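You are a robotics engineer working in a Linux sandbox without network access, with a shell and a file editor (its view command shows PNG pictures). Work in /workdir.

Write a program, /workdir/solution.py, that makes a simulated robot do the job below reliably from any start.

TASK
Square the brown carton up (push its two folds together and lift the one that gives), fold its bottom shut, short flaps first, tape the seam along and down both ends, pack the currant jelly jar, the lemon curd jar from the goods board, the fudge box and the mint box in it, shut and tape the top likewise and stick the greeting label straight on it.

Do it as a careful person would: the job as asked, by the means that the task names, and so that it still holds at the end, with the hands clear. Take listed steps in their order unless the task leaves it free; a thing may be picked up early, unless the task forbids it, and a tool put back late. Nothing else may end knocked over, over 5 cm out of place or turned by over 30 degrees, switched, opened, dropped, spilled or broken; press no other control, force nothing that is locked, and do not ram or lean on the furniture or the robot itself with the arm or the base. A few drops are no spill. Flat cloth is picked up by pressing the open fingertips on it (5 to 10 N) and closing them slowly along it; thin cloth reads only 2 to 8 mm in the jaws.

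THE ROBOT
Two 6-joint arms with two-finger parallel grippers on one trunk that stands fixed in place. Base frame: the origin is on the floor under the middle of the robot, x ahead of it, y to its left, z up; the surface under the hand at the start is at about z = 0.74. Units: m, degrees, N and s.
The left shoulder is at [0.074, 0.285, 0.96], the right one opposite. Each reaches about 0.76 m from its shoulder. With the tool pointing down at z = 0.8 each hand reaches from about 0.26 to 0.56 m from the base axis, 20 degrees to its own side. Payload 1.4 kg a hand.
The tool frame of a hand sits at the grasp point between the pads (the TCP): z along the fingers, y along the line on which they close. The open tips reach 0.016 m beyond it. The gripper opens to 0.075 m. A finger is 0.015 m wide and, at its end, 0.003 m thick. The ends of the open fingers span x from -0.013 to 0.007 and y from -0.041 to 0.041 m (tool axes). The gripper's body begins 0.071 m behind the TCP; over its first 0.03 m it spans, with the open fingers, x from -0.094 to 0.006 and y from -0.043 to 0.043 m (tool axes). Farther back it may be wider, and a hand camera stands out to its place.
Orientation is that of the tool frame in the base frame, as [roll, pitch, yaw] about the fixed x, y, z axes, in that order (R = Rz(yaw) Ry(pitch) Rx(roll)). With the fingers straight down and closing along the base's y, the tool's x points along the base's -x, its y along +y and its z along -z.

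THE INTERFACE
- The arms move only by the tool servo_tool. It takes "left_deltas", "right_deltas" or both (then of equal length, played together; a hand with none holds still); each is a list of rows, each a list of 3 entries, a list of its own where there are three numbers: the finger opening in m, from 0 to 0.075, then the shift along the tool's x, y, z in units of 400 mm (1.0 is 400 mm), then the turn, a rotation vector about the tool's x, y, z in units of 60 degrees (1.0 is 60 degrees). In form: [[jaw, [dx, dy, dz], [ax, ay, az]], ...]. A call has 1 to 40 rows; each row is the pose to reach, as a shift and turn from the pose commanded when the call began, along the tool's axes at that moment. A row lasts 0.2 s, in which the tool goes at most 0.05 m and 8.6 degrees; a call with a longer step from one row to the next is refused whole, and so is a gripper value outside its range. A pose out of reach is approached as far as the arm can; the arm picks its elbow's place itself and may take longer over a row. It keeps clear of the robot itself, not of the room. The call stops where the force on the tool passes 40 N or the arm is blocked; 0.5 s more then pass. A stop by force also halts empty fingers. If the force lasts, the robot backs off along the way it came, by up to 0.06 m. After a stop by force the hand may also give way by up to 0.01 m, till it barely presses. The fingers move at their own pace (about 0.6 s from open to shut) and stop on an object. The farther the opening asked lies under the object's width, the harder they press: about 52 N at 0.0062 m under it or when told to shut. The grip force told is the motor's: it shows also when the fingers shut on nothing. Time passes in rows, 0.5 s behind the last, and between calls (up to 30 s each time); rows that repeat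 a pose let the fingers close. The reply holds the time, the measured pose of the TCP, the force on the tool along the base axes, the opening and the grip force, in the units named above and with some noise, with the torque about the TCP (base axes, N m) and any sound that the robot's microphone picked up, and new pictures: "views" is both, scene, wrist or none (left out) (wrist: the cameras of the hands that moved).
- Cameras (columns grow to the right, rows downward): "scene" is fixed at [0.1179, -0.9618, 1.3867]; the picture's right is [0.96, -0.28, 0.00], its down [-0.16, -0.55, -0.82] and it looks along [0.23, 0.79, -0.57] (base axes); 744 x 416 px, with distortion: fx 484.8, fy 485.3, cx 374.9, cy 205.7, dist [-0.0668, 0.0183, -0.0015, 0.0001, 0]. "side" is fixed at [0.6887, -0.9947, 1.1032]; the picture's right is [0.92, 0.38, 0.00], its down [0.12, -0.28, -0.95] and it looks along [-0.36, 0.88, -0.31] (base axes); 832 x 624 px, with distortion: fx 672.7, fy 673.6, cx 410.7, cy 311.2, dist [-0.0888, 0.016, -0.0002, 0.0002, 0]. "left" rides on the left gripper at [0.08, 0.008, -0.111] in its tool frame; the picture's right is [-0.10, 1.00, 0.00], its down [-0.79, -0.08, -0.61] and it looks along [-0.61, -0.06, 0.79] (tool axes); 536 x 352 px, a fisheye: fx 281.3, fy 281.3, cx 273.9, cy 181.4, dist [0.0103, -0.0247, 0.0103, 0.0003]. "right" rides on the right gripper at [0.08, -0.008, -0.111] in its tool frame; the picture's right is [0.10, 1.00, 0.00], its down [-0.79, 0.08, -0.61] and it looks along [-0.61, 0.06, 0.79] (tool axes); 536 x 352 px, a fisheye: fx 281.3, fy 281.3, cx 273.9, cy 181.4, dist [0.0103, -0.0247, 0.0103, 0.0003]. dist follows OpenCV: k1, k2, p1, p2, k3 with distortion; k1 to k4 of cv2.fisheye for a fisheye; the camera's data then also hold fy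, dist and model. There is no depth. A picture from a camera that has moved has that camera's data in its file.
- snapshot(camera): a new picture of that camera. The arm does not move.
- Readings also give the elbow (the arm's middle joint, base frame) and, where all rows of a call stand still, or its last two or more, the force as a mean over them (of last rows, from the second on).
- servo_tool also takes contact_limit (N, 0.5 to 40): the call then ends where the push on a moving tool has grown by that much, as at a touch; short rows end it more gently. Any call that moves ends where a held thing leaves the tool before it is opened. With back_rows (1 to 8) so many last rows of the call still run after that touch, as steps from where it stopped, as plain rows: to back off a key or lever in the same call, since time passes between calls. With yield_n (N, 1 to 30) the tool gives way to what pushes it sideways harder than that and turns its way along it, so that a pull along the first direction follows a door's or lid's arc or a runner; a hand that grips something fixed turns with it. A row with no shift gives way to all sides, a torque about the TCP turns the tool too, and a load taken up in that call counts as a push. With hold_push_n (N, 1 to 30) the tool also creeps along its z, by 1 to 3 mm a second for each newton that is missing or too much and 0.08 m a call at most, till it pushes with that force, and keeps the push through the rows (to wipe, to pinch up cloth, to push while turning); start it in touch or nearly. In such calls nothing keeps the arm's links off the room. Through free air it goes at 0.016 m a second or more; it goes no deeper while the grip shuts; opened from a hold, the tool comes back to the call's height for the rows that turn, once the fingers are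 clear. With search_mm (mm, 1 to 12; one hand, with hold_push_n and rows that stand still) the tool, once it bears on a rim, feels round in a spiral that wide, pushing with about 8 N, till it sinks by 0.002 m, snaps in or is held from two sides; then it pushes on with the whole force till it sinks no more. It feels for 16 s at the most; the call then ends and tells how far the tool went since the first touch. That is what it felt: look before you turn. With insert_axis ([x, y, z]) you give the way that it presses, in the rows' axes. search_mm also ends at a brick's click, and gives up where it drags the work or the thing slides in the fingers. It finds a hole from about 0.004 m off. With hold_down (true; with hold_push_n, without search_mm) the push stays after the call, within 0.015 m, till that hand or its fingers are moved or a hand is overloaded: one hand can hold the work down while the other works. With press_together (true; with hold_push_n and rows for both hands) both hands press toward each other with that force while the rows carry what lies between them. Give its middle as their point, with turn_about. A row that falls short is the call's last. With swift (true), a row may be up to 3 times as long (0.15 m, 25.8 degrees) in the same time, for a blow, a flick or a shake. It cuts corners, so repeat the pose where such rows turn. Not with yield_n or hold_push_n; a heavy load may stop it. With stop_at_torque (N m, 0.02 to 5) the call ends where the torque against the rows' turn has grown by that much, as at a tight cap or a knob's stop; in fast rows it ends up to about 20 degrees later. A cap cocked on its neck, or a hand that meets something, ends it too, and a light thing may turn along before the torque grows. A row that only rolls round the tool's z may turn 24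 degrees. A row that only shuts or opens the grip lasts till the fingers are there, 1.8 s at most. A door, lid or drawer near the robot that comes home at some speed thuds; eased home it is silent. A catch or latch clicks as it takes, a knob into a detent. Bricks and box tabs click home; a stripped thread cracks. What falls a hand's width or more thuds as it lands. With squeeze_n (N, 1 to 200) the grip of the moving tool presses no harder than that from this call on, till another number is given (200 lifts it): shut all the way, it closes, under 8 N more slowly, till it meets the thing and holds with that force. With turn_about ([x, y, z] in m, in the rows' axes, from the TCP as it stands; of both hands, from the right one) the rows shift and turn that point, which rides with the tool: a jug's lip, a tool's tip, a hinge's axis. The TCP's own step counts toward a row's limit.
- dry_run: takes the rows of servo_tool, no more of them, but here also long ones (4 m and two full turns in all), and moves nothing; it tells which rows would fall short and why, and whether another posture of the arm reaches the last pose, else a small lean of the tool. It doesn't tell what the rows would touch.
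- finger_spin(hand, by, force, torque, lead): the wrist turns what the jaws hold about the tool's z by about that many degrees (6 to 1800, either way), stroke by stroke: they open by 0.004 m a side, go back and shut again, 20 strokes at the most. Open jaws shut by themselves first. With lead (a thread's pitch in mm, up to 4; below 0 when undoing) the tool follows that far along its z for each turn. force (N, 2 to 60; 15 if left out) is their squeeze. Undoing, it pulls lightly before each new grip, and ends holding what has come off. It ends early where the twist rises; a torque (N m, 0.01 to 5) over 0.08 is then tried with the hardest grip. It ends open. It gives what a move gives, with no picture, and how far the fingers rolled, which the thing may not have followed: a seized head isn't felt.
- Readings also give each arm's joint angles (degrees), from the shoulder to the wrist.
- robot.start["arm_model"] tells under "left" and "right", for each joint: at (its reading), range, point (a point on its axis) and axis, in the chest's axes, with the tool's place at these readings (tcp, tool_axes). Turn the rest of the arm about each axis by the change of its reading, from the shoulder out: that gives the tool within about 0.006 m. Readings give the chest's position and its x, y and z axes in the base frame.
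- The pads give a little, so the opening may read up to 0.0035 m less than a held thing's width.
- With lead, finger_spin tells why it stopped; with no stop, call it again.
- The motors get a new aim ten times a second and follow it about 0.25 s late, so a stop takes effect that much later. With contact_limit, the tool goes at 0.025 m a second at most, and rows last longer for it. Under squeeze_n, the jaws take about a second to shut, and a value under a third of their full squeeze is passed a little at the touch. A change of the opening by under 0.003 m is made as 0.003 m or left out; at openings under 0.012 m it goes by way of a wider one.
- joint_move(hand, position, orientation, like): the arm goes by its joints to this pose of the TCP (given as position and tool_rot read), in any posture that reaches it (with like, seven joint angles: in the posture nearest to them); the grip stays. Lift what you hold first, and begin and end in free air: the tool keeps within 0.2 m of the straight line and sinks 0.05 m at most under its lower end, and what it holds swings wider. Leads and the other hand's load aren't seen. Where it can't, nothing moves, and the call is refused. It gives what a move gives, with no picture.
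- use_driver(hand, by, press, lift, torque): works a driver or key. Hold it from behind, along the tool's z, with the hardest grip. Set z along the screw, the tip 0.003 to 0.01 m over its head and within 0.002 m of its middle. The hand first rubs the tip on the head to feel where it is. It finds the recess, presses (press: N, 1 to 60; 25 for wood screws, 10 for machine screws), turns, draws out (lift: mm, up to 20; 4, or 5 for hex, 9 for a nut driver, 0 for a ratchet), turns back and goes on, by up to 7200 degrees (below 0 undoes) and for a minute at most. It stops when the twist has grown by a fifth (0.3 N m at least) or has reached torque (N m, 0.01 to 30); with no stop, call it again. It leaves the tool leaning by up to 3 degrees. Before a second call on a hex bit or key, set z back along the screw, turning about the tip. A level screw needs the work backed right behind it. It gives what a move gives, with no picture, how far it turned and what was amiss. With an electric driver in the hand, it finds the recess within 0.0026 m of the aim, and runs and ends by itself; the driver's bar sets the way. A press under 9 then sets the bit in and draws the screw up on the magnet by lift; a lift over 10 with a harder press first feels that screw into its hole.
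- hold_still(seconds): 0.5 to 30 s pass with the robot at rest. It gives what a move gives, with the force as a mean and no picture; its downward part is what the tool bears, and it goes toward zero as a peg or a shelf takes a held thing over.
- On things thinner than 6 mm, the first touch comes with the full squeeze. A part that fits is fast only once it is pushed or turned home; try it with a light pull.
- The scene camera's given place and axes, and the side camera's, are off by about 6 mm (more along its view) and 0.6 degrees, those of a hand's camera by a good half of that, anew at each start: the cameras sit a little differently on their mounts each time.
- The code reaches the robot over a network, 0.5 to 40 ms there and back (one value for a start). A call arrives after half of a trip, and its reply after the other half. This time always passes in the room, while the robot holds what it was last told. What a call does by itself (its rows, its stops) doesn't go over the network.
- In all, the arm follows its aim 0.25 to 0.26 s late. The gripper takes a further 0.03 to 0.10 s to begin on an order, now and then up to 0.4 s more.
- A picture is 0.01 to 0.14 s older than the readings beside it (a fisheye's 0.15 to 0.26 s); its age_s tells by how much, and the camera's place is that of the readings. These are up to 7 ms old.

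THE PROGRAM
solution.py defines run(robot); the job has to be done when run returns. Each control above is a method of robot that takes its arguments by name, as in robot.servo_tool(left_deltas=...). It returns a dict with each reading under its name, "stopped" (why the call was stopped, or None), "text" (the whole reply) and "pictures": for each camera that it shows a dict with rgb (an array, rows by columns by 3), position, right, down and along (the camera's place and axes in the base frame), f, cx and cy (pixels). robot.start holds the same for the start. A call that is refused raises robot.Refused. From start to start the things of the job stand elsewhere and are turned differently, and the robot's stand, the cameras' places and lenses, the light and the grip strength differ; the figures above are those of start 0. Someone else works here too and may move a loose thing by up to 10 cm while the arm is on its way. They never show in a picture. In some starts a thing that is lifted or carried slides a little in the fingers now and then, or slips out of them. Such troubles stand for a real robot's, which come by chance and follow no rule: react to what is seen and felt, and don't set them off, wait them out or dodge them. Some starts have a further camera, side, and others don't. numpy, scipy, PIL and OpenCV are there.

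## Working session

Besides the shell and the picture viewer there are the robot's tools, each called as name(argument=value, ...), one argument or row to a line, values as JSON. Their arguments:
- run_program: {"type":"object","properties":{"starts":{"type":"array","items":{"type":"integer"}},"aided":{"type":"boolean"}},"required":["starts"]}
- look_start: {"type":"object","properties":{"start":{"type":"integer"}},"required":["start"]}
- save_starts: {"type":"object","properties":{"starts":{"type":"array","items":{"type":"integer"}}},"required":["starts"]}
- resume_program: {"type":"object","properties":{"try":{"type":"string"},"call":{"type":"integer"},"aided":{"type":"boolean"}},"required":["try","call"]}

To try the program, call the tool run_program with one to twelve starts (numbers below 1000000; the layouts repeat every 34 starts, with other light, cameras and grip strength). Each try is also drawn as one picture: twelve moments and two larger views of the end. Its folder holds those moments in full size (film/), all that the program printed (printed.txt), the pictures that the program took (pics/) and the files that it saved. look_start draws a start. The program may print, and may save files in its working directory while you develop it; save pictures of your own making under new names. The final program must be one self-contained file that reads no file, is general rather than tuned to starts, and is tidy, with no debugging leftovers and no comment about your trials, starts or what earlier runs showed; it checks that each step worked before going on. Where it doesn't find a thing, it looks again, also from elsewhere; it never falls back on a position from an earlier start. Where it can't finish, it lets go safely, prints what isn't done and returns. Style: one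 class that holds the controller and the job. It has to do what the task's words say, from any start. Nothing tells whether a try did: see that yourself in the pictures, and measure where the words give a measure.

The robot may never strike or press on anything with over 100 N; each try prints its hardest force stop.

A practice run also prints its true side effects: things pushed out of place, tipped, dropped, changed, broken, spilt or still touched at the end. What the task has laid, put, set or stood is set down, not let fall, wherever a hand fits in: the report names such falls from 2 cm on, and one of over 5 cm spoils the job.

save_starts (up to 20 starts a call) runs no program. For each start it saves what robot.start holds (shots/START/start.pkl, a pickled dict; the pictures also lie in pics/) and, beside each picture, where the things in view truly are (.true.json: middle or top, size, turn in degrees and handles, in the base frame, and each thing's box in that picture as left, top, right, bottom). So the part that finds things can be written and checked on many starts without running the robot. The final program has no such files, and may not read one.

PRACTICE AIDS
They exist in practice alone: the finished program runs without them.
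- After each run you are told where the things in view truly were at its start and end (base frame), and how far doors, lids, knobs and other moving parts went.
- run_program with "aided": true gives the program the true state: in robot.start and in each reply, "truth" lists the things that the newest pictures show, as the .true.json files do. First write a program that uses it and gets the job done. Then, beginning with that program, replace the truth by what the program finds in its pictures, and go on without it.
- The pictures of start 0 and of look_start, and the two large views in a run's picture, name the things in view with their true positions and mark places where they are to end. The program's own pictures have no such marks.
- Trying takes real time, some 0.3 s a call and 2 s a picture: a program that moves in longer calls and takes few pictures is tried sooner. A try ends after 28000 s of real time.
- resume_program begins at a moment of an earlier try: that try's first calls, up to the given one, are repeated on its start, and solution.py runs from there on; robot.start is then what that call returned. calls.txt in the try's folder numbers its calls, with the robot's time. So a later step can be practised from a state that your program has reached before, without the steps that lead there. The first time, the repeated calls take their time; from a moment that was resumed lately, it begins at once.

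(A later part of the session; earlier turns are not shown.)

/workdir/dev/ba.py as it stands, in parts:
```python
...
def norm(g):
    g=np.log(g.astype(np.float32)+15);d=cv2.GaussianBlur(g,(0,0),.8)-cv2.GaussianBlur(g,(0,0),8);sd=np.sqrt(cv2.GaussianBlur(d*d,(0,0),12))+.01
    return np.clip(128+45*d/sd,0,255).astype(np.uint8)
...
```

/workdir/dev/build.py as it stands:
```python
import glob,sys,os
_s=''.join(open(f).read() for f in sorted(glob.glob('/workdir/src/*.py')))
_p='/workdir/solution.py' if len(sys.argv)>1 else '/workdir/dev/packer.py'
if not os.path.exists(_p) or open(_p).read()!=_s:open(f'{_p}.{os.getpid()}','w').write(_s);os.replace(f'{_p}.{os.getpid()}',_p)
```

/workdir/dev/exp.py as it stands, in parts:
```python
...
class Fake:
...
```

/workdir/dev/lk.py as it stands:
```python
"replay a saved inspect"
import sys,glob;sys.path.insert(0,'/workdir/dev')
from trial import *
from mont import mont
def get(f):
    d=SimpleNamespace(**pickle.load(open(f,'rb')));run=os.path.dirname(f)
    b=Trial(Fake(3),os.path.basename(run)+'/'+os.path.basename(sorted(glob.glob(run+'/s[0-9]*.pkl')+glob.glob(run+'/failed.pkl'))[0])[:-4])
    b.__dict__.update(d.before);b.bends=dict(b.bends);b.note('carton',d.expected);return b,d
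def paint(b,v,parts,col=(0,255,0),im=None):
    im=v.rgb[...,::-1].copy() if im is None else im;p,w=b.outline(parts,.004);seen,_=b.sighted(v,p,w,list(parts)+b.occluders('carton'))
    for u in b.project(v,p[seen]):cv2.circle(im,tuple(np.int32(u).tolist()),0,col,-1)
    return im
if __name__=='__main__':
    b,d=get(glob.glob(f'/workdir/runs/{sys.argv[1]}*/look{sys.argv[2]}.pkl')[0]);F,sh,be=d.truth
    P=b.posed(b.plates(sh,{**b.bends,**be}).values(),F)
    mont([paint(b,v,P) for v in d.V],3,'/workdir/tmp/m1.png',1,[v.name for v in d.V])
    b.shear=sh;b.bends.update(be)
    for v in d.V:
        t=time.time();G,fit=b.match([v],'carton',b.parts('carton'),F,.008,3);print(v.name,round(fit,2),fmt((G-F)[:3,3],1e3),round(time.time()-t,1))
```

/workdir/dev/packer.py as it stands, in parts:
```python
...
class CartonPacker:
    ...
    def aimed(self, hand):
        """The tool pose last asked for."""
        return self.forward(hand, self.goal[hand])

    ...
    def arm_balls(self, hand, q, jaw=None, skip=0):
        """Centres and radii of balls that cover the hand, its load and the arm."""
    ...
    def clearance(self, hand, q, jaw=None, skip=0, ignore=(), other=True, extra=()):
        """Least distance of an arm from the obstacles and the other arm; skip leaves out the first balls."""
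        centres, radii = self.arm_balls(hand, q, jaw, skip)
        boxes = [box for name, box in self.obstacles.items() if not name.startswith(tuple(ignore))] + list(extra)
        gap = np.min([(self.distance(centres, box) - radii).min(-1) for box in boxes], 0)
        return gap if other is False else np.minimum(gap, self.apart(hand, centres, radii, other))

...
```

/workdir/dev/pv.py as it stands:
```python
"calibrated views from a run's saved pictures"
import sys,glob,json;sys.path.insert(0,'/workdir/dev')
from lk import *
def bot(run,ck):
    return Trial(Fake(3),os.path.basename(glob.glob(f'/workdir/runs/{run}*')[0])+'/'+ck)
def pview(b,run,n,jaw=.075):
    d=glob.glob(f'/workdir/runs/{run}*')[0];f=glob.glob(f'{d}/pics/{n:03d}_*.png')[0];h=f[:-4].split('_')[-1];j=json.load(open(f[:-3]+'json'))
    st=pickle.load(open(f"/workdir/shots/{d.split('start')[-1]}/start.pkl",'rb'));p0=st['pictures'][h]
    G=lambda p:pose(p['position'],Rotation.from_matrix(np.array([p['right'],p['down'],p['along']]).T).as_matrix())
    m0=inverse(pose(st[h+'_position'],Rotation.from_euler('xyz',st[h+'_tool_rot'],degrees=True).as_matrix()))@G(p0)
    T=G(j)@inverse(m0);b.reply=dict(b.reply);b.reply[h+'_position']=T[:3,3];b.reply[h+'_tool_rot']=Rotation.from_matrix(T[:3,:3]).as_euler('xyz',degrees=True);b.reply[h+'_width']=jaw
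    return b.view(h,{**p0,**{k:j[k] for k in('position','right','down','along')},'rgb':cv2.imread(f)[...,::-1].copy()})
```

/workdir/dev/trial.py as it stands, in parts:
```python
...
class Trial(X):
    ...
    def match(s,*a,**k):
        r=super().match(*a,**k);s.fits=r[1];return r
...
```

```bash
cd /workdir
grep -n "STOP\|TROUBLE" runs/084_start*/log.txt | cut -c1-220 | grep -v "no clear way"; sed -n '/^\[20[0-9]\]/p;/^\[21[0-2]\]/p' runs/084_start39/log.txt | cut -c1-200; grep -n "^ *20[67]\b" runs/084_start39/calls.txt | cut -c1-600; cat dev/exp.py | head -60
```

```text
runs/084_start36/log.txt:295:[338] 761s pinch:2057 l[413 -89 771] e[1 -0 1] o1/0 r0 w0.0 r[532 -278 772] e[-0 -0 0] o1/0 r0 w0.0 STOP None
runs/084_start39/log.txt:69:[84] 196s crease:1665 r[448 -221 948] e[0 -0 -0] o0/0 r0 w28.8 STOP None
runs/084_start39/log.txt:183:[207] 497s tape_wall:1935 l[406 -151 923] e[1 0 0] o1/0 r0 w0.0 r[479 -255 849] e[0 0 1] o35/8 r0 w21.7 STOP None
runs/084_start39/log.txt:187:[210] 503s TROUBLE taping its bottom Unfinished('the carton gives way under the roller') ['<lambda>:2291', 'tape:2012', 'lay_tape:1973', 'tape_wall:1936', '<genexpr>:1936', 'stamp:1915', 'bea
runs/084_start39/log.txt:663:[705] 1540s TROUBLE putting the tape gun back Unfinished('the tape gun has slipped out of the right hand') ['return_gun:2021', 'move_gun:1847', 'put_down:1836', 'go:626', 'sweep:615', 'play:7
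runs/084_start42/log.txt:337:[385] 896s TROUBLE packing the lemon curd jar Unfinished('the lemon curd jar has slipped out of the right hand') ['<lambda>:2293', 'pack:2202', 'lower_in:2163', 'go:626', 'sweep:615', 'play:7
runs/084_start43/log.txt:283:[312] 729s pinch:2057 l[422 -142 773] e[1 -0 1] o1/0 r0 w0.0 r[516 -345 773] e[0 -0 -0] o1/0 r0 w0.0 STOP None
runs/084_start43/log.txt:285:[315] 733s pinch:2057 l[379 -159 769] e[-0 -0 -0] o0/0 r0 w0.0 r[495 -351 774] e[0 -1 -1] o1/0 r0 w0.0 STOP None
runs/084_start43/log.txt:377:[411] 938s TROUBLE packing the mint box Unfinished('the mint box has slipped out of the right hand') ['<lambda>:2293', 'pack:2202', 'lower_in:2163', 'go:626', 'sweep:615', 'play:75', 'play:50
runs/084_start43/log.txt:389:[422] 968s lookout:1170 r[271 -181 1141] e[0 0 0] o0/0 r0 w0.0 STOP None
runs/084_start43/log.txt:390:[422] 968s TROUBLE packing the mint box Unfinished('the right arm was stopped on its way') ['recover:2332', 'locate:45', 'locate:1178', 'lookout:1170', 'go:627']
runs/084_start43/log.txt:405:[436] 1022s rest:660 r[225 -40 1137] e[0 -0 -0] o0/0 r0 w0.0 STOP None
runs/084_start43/log.txt:406:[436] 1022s TROUBLE packing the mint box Unfinished('the right arm was stopped on its way') ['<lambda>:2293', 'pack:2193', 'reach_for:1195', 'make_way:665', 'rest:660', 'go:627']
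[200] 488s steady:1878 l[405 -149 922] e[0 1 2] o9/1 r0 w0.0 
[201] 489s steady:1879 l[406 -150 924] e[2 -1 4] o86/15 r1 w0.0 
[202] 491s tape_wall:1936 r[509 -259 873] e[1 0 1] o38/9 r0 w21.7 
[203] 492s tape_wall:1936 l[406 -149 923] e[2 0 3] o87/15 r1 w0.0 r[507 -256 871] e[-2 4 -0] o30/6 r1 w21.7 
[204] 494s tape_wall:1936 l[407 -149 922] e[3 0 3] o88/15 r1 w0.0 r[506 -257 871] e[-2 3 -1] o39/10 r1 w21.7 rip 
[207] 497s tape_wall:1935 l[406 -151 923] e[1 0 0] o1/0 r0 w0.0 r[479 -255 849] e[0 0 1] o35/8 r0 w21.7 STOP None
[208] 500s tape_wall:1936 r[508 -258 889] e[1 1 -0] o46/10 r0 w21.7 
[209] 501s tape_wall:1936 l[406 -151 923] e[1 0 0] o1/0 r0 w0.0 r[470 -226 880] e[-37 33 -9] o31/7 r9 w21.7 
[210] 503s tape_wall:1936 l[406 -151 923] e[1 0 0] o1/0 r0 w0.0 r[507 -255 889] e[-1 4 1] o45/10 r1 w21.7 
[210] 503s TROUBLE taping its bottom Unfinished('the carton gives way under the roller') ['<lambda>:2291', 'tape:2012', 'lay_tape:1973', 'tape_wall:1936', '<genexpr>:1936', 'stamp:1915', 'bear:1908']
[210] 503s real 910 cpu 85 CK trouble210
[211] 504s let_go:2310 r[507 -255 889] e[-1 4 1] o45/10 r1 w21.7 
[212] 506s let_go:2311 r[509 -256 981] e[1 3 2] o35/8 r1 w21.7 snap 
206:206 496.4 s joint_move
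207:207 497.1 s joint_move
"development harness: logs calls, checkpoints state, prints truth"
import os,sys,pickle,subprocess
exec(open('/workdir/dev/build.py').read().replace('len(sys.argv)>1','False'))
from packer import *
np.set_printoptions(precision=4,suppress=True,linewidth=170)
HZ=dict(front=.051,back=.051,left=.047,right=.047)
CACHE={}
class Proxy:
    def __init__(s,robot,n=0): s.r=robot;s.start=robot.start;s.Refused=getattr(robot,'Refused',Exception);s.n=n;s.truth={}
    def __getattr__(s,k):
        if k.startswith('__'):raise AttributeError(k)
        def f(**kw):
            r=getattr(s.r,k)(**kw);s.n+=1
            if r.get('truth'):s.truth={t['name']:t for t in r['truth']}
            ex=[l for l in r['text'].split('\n') if l and not l.startswith(('time','left_','right_','chest','left joints allow','right joints allow','truth','taken','stops so far','stopped in'))]
            if ex or r['stopped']:print(f'   [{s.n}]',r['stopped'],ex,file=open('log.txt','a'))
            return r
        return f
class Fake:
    def __init__(s,n): s.start=pickle.load(open(f'/workdir/shots/{n}/start.pkl','rb'))
class X(CartonPacker):
    def __init__(s,robot,ck=None):
        super().__init__(Proxy(robot))
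        if ck:
            d=pickle.load(open('/workdir/runs/'+ck+'.pkl','rb'));s.robot.n=d.pop('n');s.robot.truth=d.pop('truth',{});s.__dict__.update(d)
            for o in s.obstacles.values():o.__dict__.setdefault('seamless',())
        else:
            s.robot.truth={t['name']:t for t in robot.start.get('truth',[])}
    def ck(s,name):
        d={k:v for k,v in s.__dict__.items() if k not in('robot','box')};d['n']=s.robot.n;d['truth']=s.robot.truth
        pickle.dump(d,open(name+'.pkl','wb'));print('CK',name,'call',s.robot.n,'t',s.reply['time'])
    def rep(s,tag='',hs=HANDS):
        o=f"[{s.robot.n}] {s.reply['time']:.0f}s {tag}"
        for h in hs:
            T=s.tool(h);A=s.aimed(h);t=place(T,[0,0,TIP])
            o+=f" |{h[0]} tip{t.round(3)} e{((t-place(A,[0,0,TIP]))*1000).round(0)} r{np.degrees(rotvec(T[:3,:3]@A[:3,:3].T)).round(0)} F{np.round(s.reply[h+'_ft_force'])} w{s.width(h)*1000:.1f}"
        print(o.replace('. ',' ').replace('.]',']').replace('  ',' ').replace('  ',' '))
    def state(s,c='scene'):
        v=s.snap(c);o=''
        for n,t in sorted(s.robot.truth.items()):
            if n=='brown carton':o=f"C{t['centre']} yaw{t['yaw']} tilt{t['tilt']} "+o
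            elif 'now' in t:o+=' '+''.join(w[0] if w!='back' else 'K' for w in n.split()[2:])+f"={t['now']:.0f}"
            elif 'gun' in n:o+=f" gun{t['centre']} {t['yaw']} {t['tilt']}"
        print('     ',o);return v
```

View /workdir/runs/084_start36/film.png

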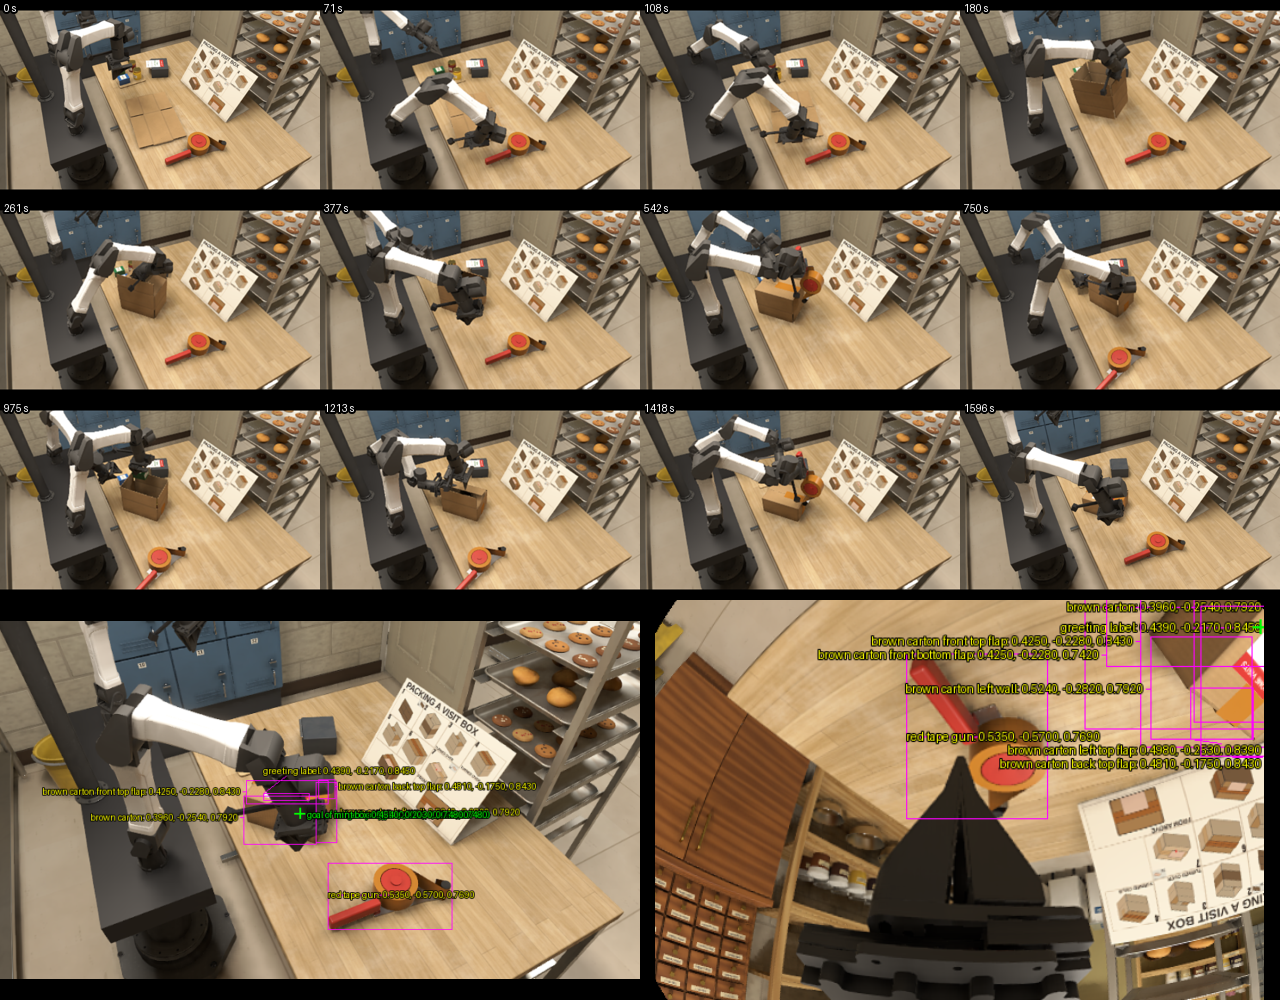

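```bash
cd /workdir; grep -h "^   \[" runs/084_start*/log.txt | grep -v "heard: \(rip\|snap\)[a-z, ]*'\]$" | cut -c1-420 | head -50
```

```text
   [336] stopped in row 6 (left hand): the arm was blocked (hand on something outside); the commanded pose is now the measured one []
   [82] stopped in row 7 (right hand): the held thing left the tool; the commanded pose is now the measured one []
   [205] stopped in row 5 (left hand): the arm was blocked (hand on something outside); the commanded pose is now the measured one []
   [703] stopped in row 7 (right hand): the held thing left the tool; the commanded pose is now the measured one []
   [383] stopped in row 6 (right hand): the held thing left the tool; the commanded pose is now the measured one []
   [310] stopped in row 6 (left hand): the arm was blocked (hand on something outside); the commanded pose is now the measured one []
   [313] stopped in row 7 (left hand): the arm was blocked (hand on something outside); the commanded pose is now the measured one []
   [409] stopped in row 8 (right hand): the held thing left the tool; the commanded pose is now the measured one ['heard: thud']
   [422] None ['right hand out of reach, approached as far as the arm can: row 21 (row 21: the arm would meet the other arm; short by 0.014 m and 4.0 degrees)']
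   [435] None ['right hand out of reach, approached as far as the arm can: row 13 (row 13: the arm would meet the other arm; short by 0.005 m and 1.0 degrees)']
```

```bash
cd /workdir; sed -n 70,226p src/10_kin.py; cat src/80_pack.py
```

```text
    def burden(self, hand, q):
        """Joint torques that bear the hand's load and make its push."""
        tool, places, turns = self.chain(hand, q)
        forces = [(self.push[hand], self.bearing[hand])]
        if self.load[hand] is not None:
            forces.append((9.81 * self.load[hand].mass * UP, self.load[hand].centre))
        return sum(np.cross(turns, place(tool, point) - places) @ force for force, point in forces)

    def tool(self, hand):
        """True tool pose now."""
        return self.forward(hand, self.joints(hand))

    def aimed(self, hand):
        """The tool pose last asked for."""
        return self.forward(hand, self.goal[hand])

    def width(self, hand):
        return self.reply[hand + "_width"]

    # ------------------------------------------------------------------ clearance

    @staticmethod
    def hand_balls(jaw):
        """Balls (x, y, z, radius in tool axes) that cover the gripper; the fingertips come first."""
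        finger = [(0, 0.0015, 0.012, 0.003), (-0.004, 0.0015, 0.004, 0.004), (0.002, 0.002, -0.008, 0.004),
                  (-0.018, 0.002, -0.008, 0.004), (0, 0.003, -0.022, 0.006), (-0.015, 0.003, -0.022, 0.006),
                  (-0.031, 0.003, -0.022, 0.006)]
        finger += [(x, 0.009, -0.04, 0.009) for x in (-0.003, -0.025, -0.047)]
        finger += [(x, 0.019, -0.058, 0.01) for x in np.linspace(-0.004, -0.084, 5)]
        balls = [(x, s * (jaw / 2 + y), z, r) for x, y, z, r in finger for s in (-1, 1)]
        balls += [(x, y, -0.07, 0.012) for x in np.linspace(-0.006, -0.082, 4) for y in (-0.032, 0, 0.032)]
        balls += [(-0.085, 0, -0.097, 0.015)] + [(-0.044, 0, z, 0.031) for z in (-0.1, -0.13, -0.16)]
        balls += [(x, 0, -0.128, 0.009) for x in (0, 0.02, 0.04, 0.06)] + [(0.087, 0, -0.12, 0.02)]
        return np.array(balls)

    def arm_balls(self, hand, q, jaw=None, skip=0):
        """Centres and radii of balls that cover the hand, its load and the arm."""
        tool, places, turns = self.chain(hand, q)
        local = self.hand_balls(self.jaw[hand] if jaw is None else jaw)[skip:]
        if self.load[hand] is not None:
            local = np.vstack([local, self.load[hand].balls])
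        centres = place(tool, local[:, :3])
        shoulder, elbow, wrist, centre = (places[..., i, :] for i in range(1, 5))
        motor = -SIDE[hand] * turns[..., 4, :]
        arm = [(centre + 0.045 * motor, 0.036), (centre + 0.068 * motor, 0.035), (wrist, 0.045),
               ((wrist + centre) / 2, 0.035), (0.35 * shoulder + 0.65 * elbow, 0.04)]
        crook = elbow + 0.057 * (wrist - elbow) + 0.231 * np.cross(wrist - elbow, turns[..., 2, :])
        arm += [(elbow + across * turns[..., 2, :], 0.052) for across in (-0.015, 0.015)]
        arm += [(crook + (wrist - crook) * t, 0.042) for t in (0, 0.17, 0.34, 0.51, 0.68, 0.85)]
        return (np.concatenate([centres, np.stack([p for p, _ in arm], -2)], -2),
                np.r_[local[:, 3], [r for _, r in arm]])

    @staticmethod
    def distance(points, box):
        p = np.abs((points - box.frame[:3, 3]) @ box.frame[:3, :3]) - box.half
        flat = p[..., :2] + box.rounding
        flat = np.linalg.norm(np.maximum(flat, 0), axis=-1) + np.minimum(flat.max(-1), 0) - box.rounding
        return np.hypot(np.maximum(flat, 0), np.maximum(p[..., 2], 0)) + np.minimum(np.maximum(flat, p[..., 2]), 0)

    def clearance(self, hand, q, jaw=None, skip=0, ignore=(), other=True, extra=()):
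        """Least distance of an arm from the obstacles and the other arm; skip leaves out the first balls."""
        centres, radii = self.arm_balls(hand, q, jaw, skip)
        boxes = [box for name, box in self.obstacles.items() if not name.startswith(tuple(ignore))] + list(extra)
        gap = np.min([(self.distance(centres, box) - radii).min(-1) for box in boxes], 0)
        return gap if other is False else np.minimum(gap, self.apart(hand, centres, radii, other))

    def apart(self, hand, centres, radii, other=True):
        """Least distance of an arm's balls from the other arm, as it stands or at given joint angles."""
        theirs, sizes = self.arm_balls(MATE[hand], self.goal[MATE[hand]] if other is True else other, skip=FINGERTIPS)
        big, large = radii > 0.009, sizes > 0.009
        gaps = np.linalg.norm(centres[..., big, None, :] - theirs[..., None, large, :], axis=-1)
        return (gaps - radii[big, None] - sizes[large]).min((-1, -2)) - 0.01

    def fitting(self, tools, solids, jaw, skip=0):
        """Least distance of the gripper alone from some solids."""
        balls = self.hand_balls(jaw)[skip:]
        centres = place(tools, balls[:, :3])
        return np.min([(self.distance(centres, solid) - balls[:, 3]).min(-1) for solid in solids], 0)

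    def choose(self, hand, tools, cost=0.0, enough=0.02, **options):
        """Index and worth (m of clearance, roughly) of the best of several pose sequences [option, step]."""
        q, margin = self.solve(hand, tools)
        margin = margin.min(-1)
        jump = np.degrees(np.abs(np.diff(q, axis=1)).max((1, 2), initial=0))
        ease = np.minimum(margin - 10, 0) * 0.0012 - 0.2 * (margin < 1.5) - (jump > 120)
        cost, enough = np.broadcast_to(cost, ease.shape), np.broadcast_to(enough, ease.shape)
        hope = ease + enough - cost
        order = np.argsort(-hope)
        best, worth = order[0], -np.inf
        for start in range(0, min(len(order), 1200), 30):
            part = order[start:start + 30]
            if hope[part[0]] <= worth:
                break
            total = ease[part] - cost[part] + np.minimum(self.clearance(hand, q[part], **options).min(-1), enough[part])
            if total.max() > worth:
                best, worth = part[np.argmax(total)], total.max()
        return best, worth + cost[best]

    def stance(self, hand, points, axes=STANCES, cost=0.0, enough=0.015, **options):
        """Of several attitudes, the one in which the shut fingertips best reach a row of points, and its worth."""
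        tools = np.stack([tip_at(point, axes) for point in points], 1)
        best, worth = self.choose(hand, tools, cost, enough, **{"jaw": 0, "skip": FINGERTIPS, **options})
        return axes[best], worth

    def route(self, hand, target, **options):
        """Joint-space corners of a clear way from the present goal to the target joints."""
        ends = np.array([self.goal[hand], target])
        gaps, tips = self.clearance(hand, ends, **options), self.forward(hand, ends)[:, :3, 3]
        low = np.minimum(WORKING_RANGE[:, 0] + self.offset[hand] + [0.05, 0.05, 0.35, 0.05, 0.05, 0.05], ends.min(0))
        high = np.maximum(WORKING_RANGE[:, 1] + self.offset[hand] - 0.05, ends.max(0))
        rng = np.random.default_rng(0)

        def advance(a, b, room):
            """How far the straight way from a to b is clear; close to either end less room will do."""
            q = np.linspace(a, b, int(np.abs(b - a).max() / 0.04) + 2)
            away = np.linalg.norm(self.forward(hand, q)[:, None, :3, 3] - tips, axis=-1)
            want = np.minimum(room, (gaps - 0.002 + 0.15 * away).min(1))
            blocked = np.flatnonzero(self.clearance(hand, q, **options) < want)
            return b if not len(blocked) else q[max(blocked[0] - 2, 0)]

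        def backed_off(q, back, up):
            tool = self.forward(hand, q)
            moved, margin = self.solve(hand, shifted(tool, up * UP - back * tool[:3, 2]))
            return moved if margin > 1 else q

        def searched(room):
            steps = [(0, 0.04), (0.04, 0), (0.03, 0.08), (0.1, 0), (0.04, 0.15), (0.06, 0.24)]
            trees = [[[q]] + [[q, advance(q, backed_off(q, *step), room)] for step in steps] for q in ends]
            for first, last in sorted(itertools.product(*trees), key=lambda ways: len(ways[0]) + len(ways[1])):
                if advance(first[-1], last[-1], room) is last[-1]:
                    return first + last[::-1]
            for turn in range(400):
                wish = np.clip(ends[0] + (ends[1] - ends[0]) * rng.uniform(0, 1, 6) + rng.normal(0, 0.5, 6), low, high)
                for tree in trees[::1 if turn % 2 else -1]:
                    way = min(tree, key=lambda way: np.linalg.norm((way[-1] - wish) * [3, 3, 2, 1, 1, 0.6]))
                    wish, aimed = advance(way[-1], wish, room), wish
                    tree.append(way + [wish])
                if wish is aimed:
                    return trees[0][-1] + trees[1][-1][-2::-1]
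            return None

        def tightened(corners, room):
            corners = [q for a, b in zip(corners, corners[1:]) for q in np.linspace(a, b, 5)[:-1]] + corners[-1:]
            way = [corners.pop(0)]
            while corners:
                last = next(i for i, q in reversed(list(enumerate(corners))) if i == 0 or advance(way[-1], q, room) is q)
                way, corners = way + [corners[last]], corners[last + 1:]
            return way[::-1]

        for room in (0.025, 0.012):
            corners = searched(room)
            if corners:
                for turn in range(4):
                    corners = tightened(corners, room)
                return corners
        raise Unfinished(f"the {hand} arm has no clear way")

    # ------------------------------------------------------------------ packing

    def plan_taking(self, name, hand, frames, pitch=0, costs=0.0):
        """A hand's best grip from above on one of the goods, at the best of some frames."""
        jar, along = name.endswith("jar"), SLOTS[name][-1] * (hand == "right")
        grips = (pose(matrix=spin(2, np.arange(0, 360, 15 if jar else 180)))
                 @ pose([0, -along, 0.059 if jar else 0.044], spin(2, 90) @ attitude(0, pitch)))
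        tools = (np.array(frames)[:, None] @ grips).reshape(-1, 4, 4)
        best, worth = self.choose(hand, np.stack([backed(tools, 0.06), tools, shifted(tools, 0.03 * UP)], 1),
                                  np.repeat(costs + np.zeros(len(frames)), len(grips)), 0.008, jaw=OPEN,
                                  ignore=[name, "goods board"], other=False)
        return SimpleNamespace(hand=hand, frame=frames[best // len(grips)], grip=grips[best % len(grips)], worth=worth)

    def plan_packing(self, name):
        """The right hand takes the thing upright if it can; else the left hand moves it to where it can."""
        plan = self.plan_taking(name, "right", [self.at[name]])
        if plan.worth > -0.002:
            return plan
        x, y, yaw = options(np.arange(max(self.edge + 0.045, 0.26), 0.53, 0.015), np.arange(-0.26, 0.13, 0.015),
                            [0] if name.endswith("jar") else [70, 95, 120])
        spots = np.c_[x, y, 0 * x + TABLE]
        board = self.distance(spots + 0.004 * UP, block(self.at["goods board"], [0.18, 0.18, 1]))
        spots[:, 2] += BOARD * (board < 0)
        room = np.minimum(self.room((spots + 0.03 * UP)[:, None], (name, "goods board")) - 0.035, np.abs(board) + 0.012 * (board < 0))
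        costs = 0.3 * np.maximum(np.hypot(x - 0.06, y + 0.3) - 0.43, 0) + np.maximum(0.045 - room, 0) - 0.01 * y
        order = np.argsort(costs)[:80]
        spots = pose(spots[order], spin(2, yaw[order]))
        costs = costs[order] - [max(self.plan_taking(name, "right", [spot]).worth, -0.05) for spot in spots]
        plans = []
        for pitch in (10, 0, 20, 30, 40):
            take, put = self.plan_taking(name, "left", [self.at[name]], pitch), self.plan_taking(name, "left", spots, pitch, costs)
            plans.append(SimpleNamespace(hand="left", grip=take.grip, frame=put.frame @ put.grip @ inverse(take.grip),
                                         worth=min(take.worth, put.worth, self.plan_taking(name, "right", [put.frame]).worth)))
        return max(plans, key=lambda plan: plan.worth)

    def plan_slot(self, name):
        """The right hand's poses over the carton and down in it; the wrist turns from the slot only as its joints need."""
        x, y, yaw, lean, _ = SLOTS[name]
        carton, turns = self.at["carton"], np.arange(-24, 25, 3)
        tool = carton @ pose([x, y, 0], spin(2, yaw + 180) @ spin(0, -lean) @ DOWN)
        foot = place(tool @ self.load["right"].frame, lattice([-0.025, 0.025], [0], [0]))
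        tool = shifted(tool, (TABLE + 2 * CARD - foot[:, 2].min()) * UP)
        low = tool @ pose(-WRIST_TO_TCP) @ pose(matrix=spin(2, turns)) @ pose(WRIST_TO_TCP)
        tilt = rotation(-0.22 * unit(np.cross(UP, carton[:3, 3] - self.base["right"])))
        high = pose(low[:, :3, 3] + 0.4 * (carton - low)[:, :3, 3] * [1, 1, 0] + 0.192 * UP, tilt @ aim(-UP, low[:, :3, 0]))
        best, worth = self.choose("right", np.stack([high, shifted(low, 0.09 * UP), low], 1), 0.0004 * np.abs(turns), 0.01,
                                  jaw=0.06, ignore=("carton",) + self.packed, other=False)
        return SimpleNamespace(high=high[best], low=low[best], worth=worth)

    def lower_in(self, name):
        """Set what the right hand bears down in its slot, once the carton is seen to be still in place."""
        slot, carton, width = self.plan_slot(name), self.at["carton"], self.width("right")
        over = shifted(slot.low, 0.09 * UP)
        self.make_way("right", slot.high)
        self.go("right", slot.high, speed=0.18)
        self.inspect(carton)
        if np.abs(self.at["carton"] - carton)[:2, 3].max() > 0.015:
            raise Unfinished("the carton has been moved")
        self.note("carton", carton)
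        self.make_way("right", np.array([over, slot.low]))
        self.line(right=over, speed=0.08)
        self.settle("right")
        self.line(right=shifted(slot.low, 0.012 * UP), speed=0.05)
        self.line(right=shifted(slot.low, -0.003 * UP), speed=0.02, hold=1)
        if self.miss("right")[2] > 0.017:
            self.line(right=[over, slot.high], speed=0.06)
            raise Unfinished(f"the {name} does not go down into the carton")
        frame = slot.low @ self.load["right"].frame
        self.load["right"] = None
        self.grip("right", 0, 2)
        self.grip("right", width + 0.008)
        self.packed += (name,)
        self.line(right=[over, shifted(slot.high, -0.02 * UP)], speed=0.08)
        self.note(name, pose(np.r_[frame[:2, 3], TABLE + 2 * CARD], spin(2, heading(frame[:3, 0]))))

    def pack(self, name):
        """Put one of the goods into the carton and see that it stands there."""
        jar = name.endswith("jar")
        width, height = (0.053, 0.072) if jar else (0.05, 0.042)
        balls = np.c_[lattice([0], [0] if jar else [-0.01, 0.01], [0.025, height - 0.022]), [0.028] * (4 - 2 * jar)]
        for attempt in range(5):
            if name in self.packed:
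                return
            self.bring("top", 0.03, 7)
            plan = self.reach_for(name, lambda: self.feasible(self.plan_packing(name), f"reach the {name}"), OPEN, 0.06)
            hand, tool = plan.hand, self.at[name] @ plan.grip
            if not self.grasp(hand, tool, width, 25, 0.06):
                continue
            self.take(name, hand, inverse(plan.grip), 0.22 if jar else 0.07, balls, (0, 0, height / 2))
            self.line(**{hand: shifted(tool, 0.03 * UP)}, speed=0.08)
            if hand == "left":
                self.put_down(hand, plan.frame, OPEN)
                continue
            self.lower_in(name)
            self.locate(name, "right", 80)
            return self.inspect(self.at["carton"])
        raise Unfinished(f"the {name} cannot be packed")
```

```bash
cd /workdir; sed -n '/^\[37[6-9]\]/p;/^\[38[0-9]\]/p;/^\[39[0-5]\]/p' runs/084_start42/log.txt | cut -c1-170 | tail -22; echo; sed -n '/^\[40[3-9]\]/p;/^\[41[0-3]\]/p' runs/084_start43/log.txt | cut -c1-170; echo; sed -n '/^\[70[0-7]\]/p' runs/084_start39/log.txt | cut -c1-170; echo;  sed -n '/^\[33[2-9]\]/p;/^\[34[0-2]\]/p' runs/084_start36/log.txt | cut -c1-170; sed -n '/^\[30[7-9]\]/p;/^\[31[0-7]\]/p' runs/084_start43/log.txt | cut -c1-170; cat src/78_turn.py
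```

```text
[376] 876s rest:660 l[368 444 962] e[-1 -1 -0] o2/1 r0 w74.8 
[377] 882s reach_for:1196 r[352 7 845] e[0 -3 1] o7/1 r0 w75.0 
[379] 884s confirm lemon curd jar 1 fit 0.68 moved[-1 2] err[-6 3] -0
[380] 886s grasp:1548 r[352 11 784] e[1 -1 0] o7/1 r0 w75.0 
[381] 888s grasp:1550 r[352 10 784] e[1 -2 -0] o6/0 r1 w52.9 
[382] 889s pack:2198 r[351 10 809] e[0 -2 -5] o19/2 r1 w52.9 
[385] 896s TROUBLE packing the lemon curd jar Unfinished('the lemon curd jar has slipped out of the right hand') ['<lambda>:2293', 'pack:2202', 'lower_in:2163', 'go:626',
[385] 896s real 1511 cpu 157 CK trouble385
[386] 898s leave:1558 r[403 22 938] e[-0 0 -0] o0/0 r0 w0.0 
[387] 898s leave:1559 r[403 22 938] e[-0 0 -0] o0/0 r0 w0.0 
[388] 900s leave:1558 l[367 445 962] e[0 -0 0] o0/0 r0 w74.8 
[389] 900s leave:1559 l[367 445 962] e[0 -0 0] o0/0 r0 w74.8 
[390] 901s rest:660 l[370 444 963] e[0 -1 1] o2/0 r0 w74.8 
[391] 905s rest:660 r[351 -491 959] e[-2 5 -4] o6/1 r1 w0.0 
[392] 910s lookout:1170 l[414 -114 969] e[-1 -5 5] o7/1 r0 w51.4 
[394] 913s lookout:1170 r[372 -282 958] e[-1 -2 1] o4/1 r0 w0.0 
[395] 913s recover(2) [446 -195 793] 130 err [-9 2 0] [-0 0 0] shear 2/1 fit 0.61 
[395] 913s TROUBLE packing the lemon curd jar Unfinished('the right arm has no clear way') ['recover:2332', 'locate:45', 'locate:1178', 'lookout:1170', 'go:624', 'route:4
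[395] 913s real 1553 cpu 181 CK trouble395

[403] 925s reach_for:1196 r[341 25 839] e[1 0 2] o4/0 r0 w75.1 
[405] 927s confirm mint box 1 fit 1.16 moved[0 2] err[-5 -1] 0
[406] 929s grasp:1548 r[341 27 779] e[0 1 2] o8/1 r0 w75.1 
[407] 931s grasp:1550 r[340 26 776] e[-1 -1 -1] o4/1 r0 w49.6 
[408] 932s pack:2198 r[339 26 804] e[-2 -1 -3] o11/2 r1 w49.6 
[411] 938s TROUBLE packing the mint box Unfinished('the mint box has slipped out of the right hand') ['<lambda>:2293', 'pack:2202', 'lower_in:2163', 'go:626', 'sweep:615'
[411] 938s real 1569 cpu 155 CK trouble411
[412] 939s leave:1558 r[418 -39 1018] e[-0 0 -0] o0/0 r0 w0.0 
[413] 940s leave:1559 r[418 -39 1018] e[-0 0 -0] o0/0 r0 w0.0 

[700] 1533s grasp:1548 r[258 -563 757] e[1 0 0] o5/1 r0 w50.2 
[701] 1534s grasp:1550 r[258 -564 756] e[1 0 -1] o5/1 r0 w21.7 
[702] 1536s take_gun:1792 r[259 -563 794] e[2 1 -2] o21/4 r1 w21.7 
[705] 1540s TROUBLE putting the tape gun back Unfinished('the tape gun has slipped out of the right hand') ['return_gun:2021', 'move_gun:1847', 'put_down:1836', 'go:626',
[705] 1540s real 2250 cpu 184 CK trouble705
[706] 1541s leave:1558 r[451 -547 821] e[0 0 0] o0/0 r0 w0.0 
[707] 1542s leave:1559 r[451 -547 821] e[-0 -0 0] o0/0 r0 w0.0 

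[332] 750s pinch:2050 l[438 -56 774] e[1 -0 1] o8/0 r0 w0.0 
[333] 754s pinch:2050 r[552 -283 774] e[0 2 1] o7/1 r0 w0.0 
[334] 756s pinch:2052 l[445 -71 773] e[0 1 1] o4/0 r0 w0.0 r[544 -269 770] e[-0 -1 -3] o5/0 r0 w0.0 
[335] 757s pinch:2053 l[445 -70 773] e[-0 2 0] o57/11 r1 w0.0 r[542 -268 769] e[-2 0 -4] o42/9 r0 w0.0 
[338] 761s pinch:2057 l[413 -89 771] e[1 -0 1] o1/0 r0 w0.0 r[532 -278 772] e[-0 -0 0] o1/0 r0 w0.0 STOP None
[339] 763s pinch:2057 l[375 -109 773] e[2 3 0] o63/11 r1 w0.0 r[518 -277 775] e[1 1 2] o36/10 r0 w0.0 
[340] 764s pinch:2059 l[372 -110 772] e[-0 2 -1] o5/1 r1 w0.0 r[518 -279 773] e[1 -1 1] o3/0 r0 w0.0 
[341] 765s pinch:2060 l[360 -96 769] e[-1 2 -4] o6/1 r1 w0.0 r[530 -292 776] e[1 -0 3] o6/1 r0 w0.0 
[342] 770s lookout:1170 l[435 -100 972] e[-1 1 1] o4/0 r0 w0.0 
[307] 723s pinch:2050 r[546 -352 774] e[1 -1 1] o3/1 r0 w0.0 
[308] 724s pinch:2052 l[458 -128 775] e[0 2 2] o6/0 r0 w0.0 r[537 -334 768] e[-1 0 -5] o7/1 r1 w0.0 
[309] 726s pinch:2053 l[458 -127 775] e[0 2 2] o56/11 r1 w0.0 r[536 -333 767] e[-3 1 -5] o41/9 r1 w0.0 
[312] 729s pinch:2057 l[422 -142 773] e[1 -0 1] o1/0 r0 w0.0 r[516 -345 773] e[0 -0 -0] o1/0 r0 w0.0 STOP None
[315] 733s pinch:2057 l[379 -159 769] e[-0 -0 -0] o0/0 r0 w0.0 r[495 -351 774] e[0 -1 -1] o1/0 r0 w0.0 STOP None
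[316] 735s pinch:2059 l[379 -159 769] e[-0 -0 -0] o0/0 r0 w0.0 r[495 -351 774] e[0 -1 -1] o1/0 r0 w0.0 
[317] 736s pinch:2060 l[367 -143 768] e[-0 3 -5] o8/1 r1 w0.0 r[503 -363 775] e[0 1 2] o5/1 r1 w0.0 

    # ------------------------------------------------------------------ moving the taped carton

    def plan_pinch(self, middles, alongs, half=0.11):
        """Fingertip poses on two opposite walls, leaning enough to grip, that follow a way of the point between them."""
        plan = SimpleNamespace(worth=np.inf, tools={}, middles=middles, alongs=alongs)
        turn, roll, lean = options(np.arange(-90, 91, 7.5), [1, -1], np.radians([48, 53]))
        bulk = block(pose(np.mean(middles, 0), aim(UP, alongs[len(alongs) // 2])), [2 * half - 0.004, 0.3, 0.26])
        for hand in HANDS:
            inward = SIDE[hand] * np.array(alongs)
            down = spin(0, turn) @ -UP
            axes = aim(np.outer(np.cos(lean), EX) + np.sin(lean)[:, None] * down, roll[:, None] * np.cross(down, EX))
            tools = tip_at(middles - half * inward, aim(UP, inward) @ axes[:, None])
            tools = np.concatenate([shifted(tools[:, :1], -0.018 * inward[0]), tools, shifted(tools[:, -1:], -0.018 * inward[-1])], 1)
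            best, worth = self.choose(hand, tools, 0.00002 * np.abs(turn) + 0.02 * lean, 0.01, jaw=0, skip=FINGERTIPS,
                                      ignore=("carton",) + self.packed, other=False, extra=[bulk])
            plan.tools[hand], plan.worth = tools[best], min(plan.worth, worth)
        return plan

    def pinch(self, plan):
        """Press a fingertip on each of two walls and move the carton by them."""
        tools, middles, alongs = self.feasible(plan, "hold the carton by its walls").tools, plan.middles, plan.alongs
        self.make_way("left", tools["left"])
        for hand in HANDS:
            self.go(hand, tools[hand][0], 0)
        self.settle(*HANDS)
        self.line(*(tools[h][1] for h in HANDS), speed=0.02)
        self.lean(**{h: 7 * SIDE[h] * alongs[0] for h in HANDS})
        for k in range(1, len(middles)):
            lift = 0.5 * UP * (middles[k][2] > middles[k - 1][2] - 0.001)
            friction = {h: 0.3 * len(self.packed) * unit((tools[h][k + 1] - tools[h][k])[:3, 3] + 1e-9) for h in HANDS}
            self.line(*(tools[h][k + 1] for h in HANDS), speed=0.04,
                      push={h: 7 * SIDE[h] * alongs[k] + lift + friction[h] for h in HANDS})
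        self.lean(left=0 * UP, right=0 * UP)
        self.line(*(tools[h][-1] for h in HANDS), speed=0.04)

    def shove(self, target):
        """Slide the standing carton toward a frame, turning it by 30 degrees at most."""
        frame = self.at["carton"]
        turn = np.clip(wrap(heading(target[:3, 0]) - heading(frame[:3, 0]), 180), -30, 30)
        goal = pose(np.r_[target[:2, 3], frame[2, 3]], spin(2, turn) @ frame[:3, :3])
        plans = []
        for share, (axis, half) in itertools.product((1, 0.7, 0.4), ((0, 0.11), (1, 0.08))):
            if abs(frame[2, axis]) < 0.2:
                way = np.array([blend(frame, goal, t * share) for t in (0, 0.5, 1)])
                along = unit(way[:, :3, axis] * np.sign(frame[1, axis]) * [1, 1, 0])
                plan = self.plan_pinch(way[:, :3, 3] - 0.02 * abs(frame[2, 2]) * UP, along, half)
                plans.append((min(plan.worth, 0.002) + 0.015 * share - 0.001 * axis, plan, way[-1]))
        _, plan, goal = max(plans, key=lambda entry: entry[0])
        self.pinch(plan)
        self.inspect(goal)

    @staticmethod
    def tipped(frame, quarters):
        """The frame of the carton with a shut bottom after quarter turns about its seam."""
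        axes = frame[:3, :3] @ spin(0, 90 * quarters)
        return pose(np.r_[frame[:2, 3], TABLE + (0.127, WIDTH / 2 + CARD, SHUT)[round(axes[2, 2]) + 1]], axes)

    def turn_over(self):
        """Stand the carton on its bottom: lifted by its ends off the middle, it tips over one edge and then the next."""
        for attempt in range(7):
            frame, home = self.at["carton"], self.work_places("top")[0][0]
            if frame[2, 2] > 0.9:
                return self.bring("top")
            along = unit(frame[:3, 0] * np.sign(frame[1, 0]) * [1, 1, 0])
            if frame[2, 2] < -0.9:
                onward, pivot, edge, carry = np.cross(along, UP), (-0.052, -0.008), (0.0785, -0.127), 0.08
            else:
                onward, pivot, edge, carry = -frame[:3, 2], (-0.038, -0.022), (SHUT, -0.0785), 0.045
            arm = np.subtract(edge, pivot)
            start = frame[:3, 3] + pivot[0] * onward + pivot[1] * UP
            high, low = TABLE + np.hypot(*arm) + 0.01, TABLE + arm[0]
            way = [(0, start[2]), ((carry - 0.05) / 2, high), (carry - 0.05, high), (carry, (high + low) / 2), (carry, low - 0.002)]
            plan = self.plan_pinch(np.array([np.r_[start[:2] + ahead * onward[:2], z] for ahead, z in way]), [along] * len(way))
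            if plan.worth < 0.003 or np.linalg.norm((frame - home)[:2, 3]) > 0.08:
                self.shove(pose(home[:3, 3], spin(2, 112)))
                continue
            self.pinch(plan)
            quarter = round(np.cross(UP, onward) @ frame[:3, 0])
            frame = shifted(frame, (carry + pivot[0] - pivot[1]) * onward)
            self.inspect(self.tipped(frame, quarter), otherwise=[self.tipped(frame, k * quarter) for k in (0, 2, 3)])
        raise Unfinished("the carton does not turn over")
```

```bash
cd /workdir; python3 - <<'E'
import re,glob,collections
D=collections.defaultdict(list)
for f in sorted(glob.glob('runs/08[124]_start*/log.txt')):
    L=open(f).read().split('\n')
    for i,l in enumerate(L):
        m=re.match(r'\[(\d+)\] \d+s (\w+):\d+ (.*)',l)
        if m:
            for h,o,a in re.findall(r'([lr])\[[^\]]*\] e\[[^\]]*\] o(\d+)/(\d+)',m[3]):
                if int(o)>50:D[m[2],h].append((int(o),int(a)))
        if 'blocked' in l:
            print(f[5:16],l[:60],'|',L[i-1][:150],'|',L[i+1][:30])
for k,v in D.items():print(k,len(v),sorted(v)[-4:],max(a for o,a in v))
E
```

```text
081_start42    [367] stopped in row 27 (right hand): the arm was blocked | [366] 886s rest:643 l[368 444 964] e[-1 -1 1] o3/1 r0 w0.0  | [369] 896s put_down:1764 r[767
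084_start36    [336] stopped in row 6 (left hand): the arm was blocked ( | [335] 757s pinch:2053 l[445 -70 773] e[-0 2 0] o57/11 r1 w0.0 r[542 -268 769] e[-2 0 -4] o42/9 r0 w0.0  | [338] 761s pinch:2057 l[413 -8
084_start39    [205] stopped in row 5 (left hand): the arm was blocked ( | [204] 494s tape_wall:1936 l[407 -149 922] e[3 0 3] o88/15 r1 w0.0 r[506 -257 871] e[-2 3 -1] o39/10 r1 w21.7 rip  | [207] 497s tape_wall:1935 l[40
084_start43    [310] stopped in row 6 (left hand): the arm was blocked ( | [309] 726s pinch:2053 l[458 -127 775] e[0 2 2] o56/11 r1 w0.0 r[536 -333 767] e[-3 1 -5] o41/9 r1 w0.0  | [312] 729s pinch:2057 l[422 -1
084_start43    [313] stopped in row 7 (left hand): the arm was blocked ( | [312] 729s pinch:2057 l[422 -142 773] e[1 -0 1] o1/0 r0 w0.0 r[516 -345 773] e[0 -0 -0] o1/0 r0 w0.0 STOP None | [315] 733s pinch:2057 l[379 -1
('drag', 'l') 3 [(51, 7), (53, 8), (58, 10)] 10
('pin_and_swing', 'l') 126 [(86, 13), (87, 12), (87, 13), (88, 13)] 14
('fold_long', 'l') 46 [(86, 19), (88, 18), (91, 19), (92, 18)] 19
('tack', 'l') 63 [(89, 15), (89, 15), (90, 15), (91, 15)] 15
('lay_tape', 'l') 119 [(91, 15), (92, 15), (92, 15), (92, 15)] 15
('pinch', 'l') 90 [(68, 12), (68, 12), (68, 12), (68, 12)] 12
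('lay_tape', 'r') 9 [(52, 10), (52, 11), (53, 11), (54, 11)] 11
('take_gun', 'r') 3 [(51, 7), (51, 8), (54, 8)] 8
('put_down', 'r') 1 [(57, 13)] 13
('steady', 'l') 36 [(90, 15), (91, 15), (92, 15), (93, 15)] 15
('tape_wall', 'l') 107 [(92, 14), (92, 14), (92, 14), (92, 14)] 15
('tape_wall', 'r') 4 [(52, 12), (52, 12), (52, 12), (53, 13)] 13
('crease', 'r') 4 [(52, 9), (71, 13), (74, 15), (76, 15)] 15
('tape_along', 'l') 24 [(90, 15), (90, 15), (91, 15), (91, 15)] 15
```

```bash
cd /workdir; cat > tmp/d1.py <<'E'
import sys;sys.path.insert(0,'/workdir/dev')
from pv import *
for ck in ('trouble422','trouble436'):
    b=Trial(Fake(3),'084_start43/'+ck)
    print({h:np.degrees(b.goal[h]).round() for h in HANDS},{h:b.aimed(h)[:3,3].round(3) for h in HANDS},b.jaw)
    c,r=b.arm_balls('right',b.goal['right']);c2,r2=b.arm_balls('left',b.goal['left'])
    g=np.linalg.norm(c[:,None]-c2,axis=-1)-r[:,None]-r2
    for k in np.argsort(g.ravel())[:4]:
        i,j=np.unravel_index(k,g.shape);print(i-len(c),c[i].round(3),r[i],j-len(c),c2[j].round(3),r2[j],g[i,j].round(3))
    print('clear',b.clearance('right',b.goal['right']),b.clearance('right',b.goal['right'],other=False))
E
python3 tmp/d1.py; sed -n '/^\[41[4-9]\]/p;/^\[42[0-4]\]/p;/^\[43[0-8]\]/p' runs/084_start43/log.txt | cut -c1-150; ls runs/084_start43/pics | sed -n '1,400p' | tr '\n' ' ' | fold -w 200 | tail -8 | head -5
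```

```text
{'left': array([ 61.,  41.,  57.,  57., 107., -86.]), 'right': array([ 48., -47., 118.,  44., 109., -28.])} {'left': array([ 0.401, -0.122,  0.982]), 'right': array([ 0.258, -0.187,  1.147])} {'left': 0, 'right': 0}
-64 [ 0.269 -0.183  1.143] 0.003 -13 [ 0.312 -0.151  1.133] 0.036 0.015
-63 [ 0.267 -0.181  1.141] 0.003 -13 [ 0.312 -0.151  1.133] 0.036 0.015
-64 [ 0.269 -0.183  1.143] 0.003 -12 [ 0.322 -0.17   1.143] 0.035 0.017
-63 [ 0.267 -0.181  1.141] 0.003 -12 [ 0.322 -0.17   1.143] 0.035 0.018
clear 0.03496803626045449 0.04507997986141569
{'left': array([ 61.,  41.,  58.,  57., 107., -86.]), 'right': array([ 79., -47., 145., -11., 125., -27.])} {'left': array([ 0.401, -0.121,  0.982]), 'right': array([ 0.214, -0.05 ,  1.137])} {'left': 0, 'right': 0}
-58 [ 0.203 -0.052  1.153] 0.004 -2 [ 0.238 -0.021  1.193] 0.042 0.015
-64 [ 0.224 -0.043  1.138] 0.003 -2 [ 0.238 -0.021  1.193] 0.042 0.016
-62 [ 0.216 -0.048  1.141] 0.004 -2 [ 0.238 -0.021  1.193] 0.042 0.016
-64 [ 0.224 -0.043  1.138] 0.003 -1 [ 0.258 -0.057  1.187] 0.042 0.017
clear 0.03245158739856209 0.044475651431527256
[414] 941s leave:1558 l[372 445 964] e[0 -0 0] o0/0 r0 w0.0 
[415] 942s leave:1559 l[372 445 964] e[0 -0 0] o0/0 r0 w0.0 
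[416] 942s rest:660 l[372 445 965] e[-0 -1 -1] o3/0 r0 w0.0 
[417] 946s rest:660 r[332 -500 966] e[-0 -1 -1] o2/1 r0 w0.0 
[418] 951s lookout:1170 l[405 -124 969] e[-3 1 1] o4/1 r0 w0.0 
[420] 953s lookout:1170 r[333 -278 954] e[-2 1 -2] o2/1 r1 w0.0 
[421] 953s recover(2) [437 -216 793] 125 err [-5 -1 1] [-0 0 0] shear 2/1 fit 0.70 
[422] 968s lookout:1170 r[271 -181 1141] e[0 0 0] o0/0 r0 w0.0 STOP None
[422] 968s TROUBLE packing the mint box Unfinished('the right arm was stopped on its way') ['recover:2332', 'locate:45', 'locate:1178', 'lookout:1170'
[422] 968s real 1601 cpu 166 CK trouble422
[423] 969s leave:1558 r[270 -181 1141] e[-0 0 -0] o0/0 r0 w0.0 
[424] 970s leave:1559 r[270 -181 1141] e[-0 0 -0] o0/0 r0 w0.0 
[431] 989s lookout:1170 r[331 -282 952] e[-3 -3 -5] o6/1 r1 w0.0 
[432] 989s recover(2) [438 -216 793] 124 err [-5 -1 1] [-0 0 -0] shear 2/1 fit 0.73 
[433] 1003s lookout:1170 r[311 -77 891] e[-2 -5 -6] o5/0 r1 w0.0 
[434] 1003s confirm mint box 1 fit 0.37 moved[40 27] err[36 25] -2
[434] 1003s found mint box [471 -5] err [36 25] -2
[436] 1022s rest:660 r[225 -40 1137] e[0 -0 -0] o0/0 r0 w0.0 STOP None
[436] 1022s TROUBLE packing the mint box Unfinished('the right arm was stopped on its way') ['<lambda>:2293', 'pack:2193', 'reach_for:1195', 'make_way
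[436] 1022s real 1657 cpu 188 CK trouble436
[437] 1023s leave:1558 r[225 -40 1137] e[0 -0 -0] o0/0 r0 w0.0 
[438] 1024s leave:1559 r[225 -40 1137] e[0 -0 -0] o0/0 r0 w0.0 
32_left.json 432_left.png 434_right.json 434_right.png 446_left.json 446_left.png 448_right.json 448_right.png 452_right.json 452_right.png 466_left.json 466_left.png 468_right.json 468_right.png 479_
left.json 479_left.png 481_right.json 481_right.png 483_right.json 483_right.png 494_left.json 494_left.png 496_right.json 496_right.png 498_left.json 498_left.png 500_left.json 500_left.png 502_left.
json 502_left.png 505_left.json 505_left.png 520_right.json 520_right.png 522_right.json 522_right.png 525_right.json 525_right.png 532_left.json 532_left.png 541_right.json 541_right.png 543_right.js
on 543_right.png 546_left.json 546_left.png 548_right.json 548_right.png 560_left.json 560_left.png 562_right.json 562_right.png 575_left.json 575_left.png 577_right.json 577_right.png 585_left.json 5
85_left.png 587_right.json 587_right.png 603_left.json 603_left.png 605_right.json 605_right.png 619_left.json 619_left.png 621_right.json 621_right.png 636_left.json 636_left.png 638_right.json 638_r
```

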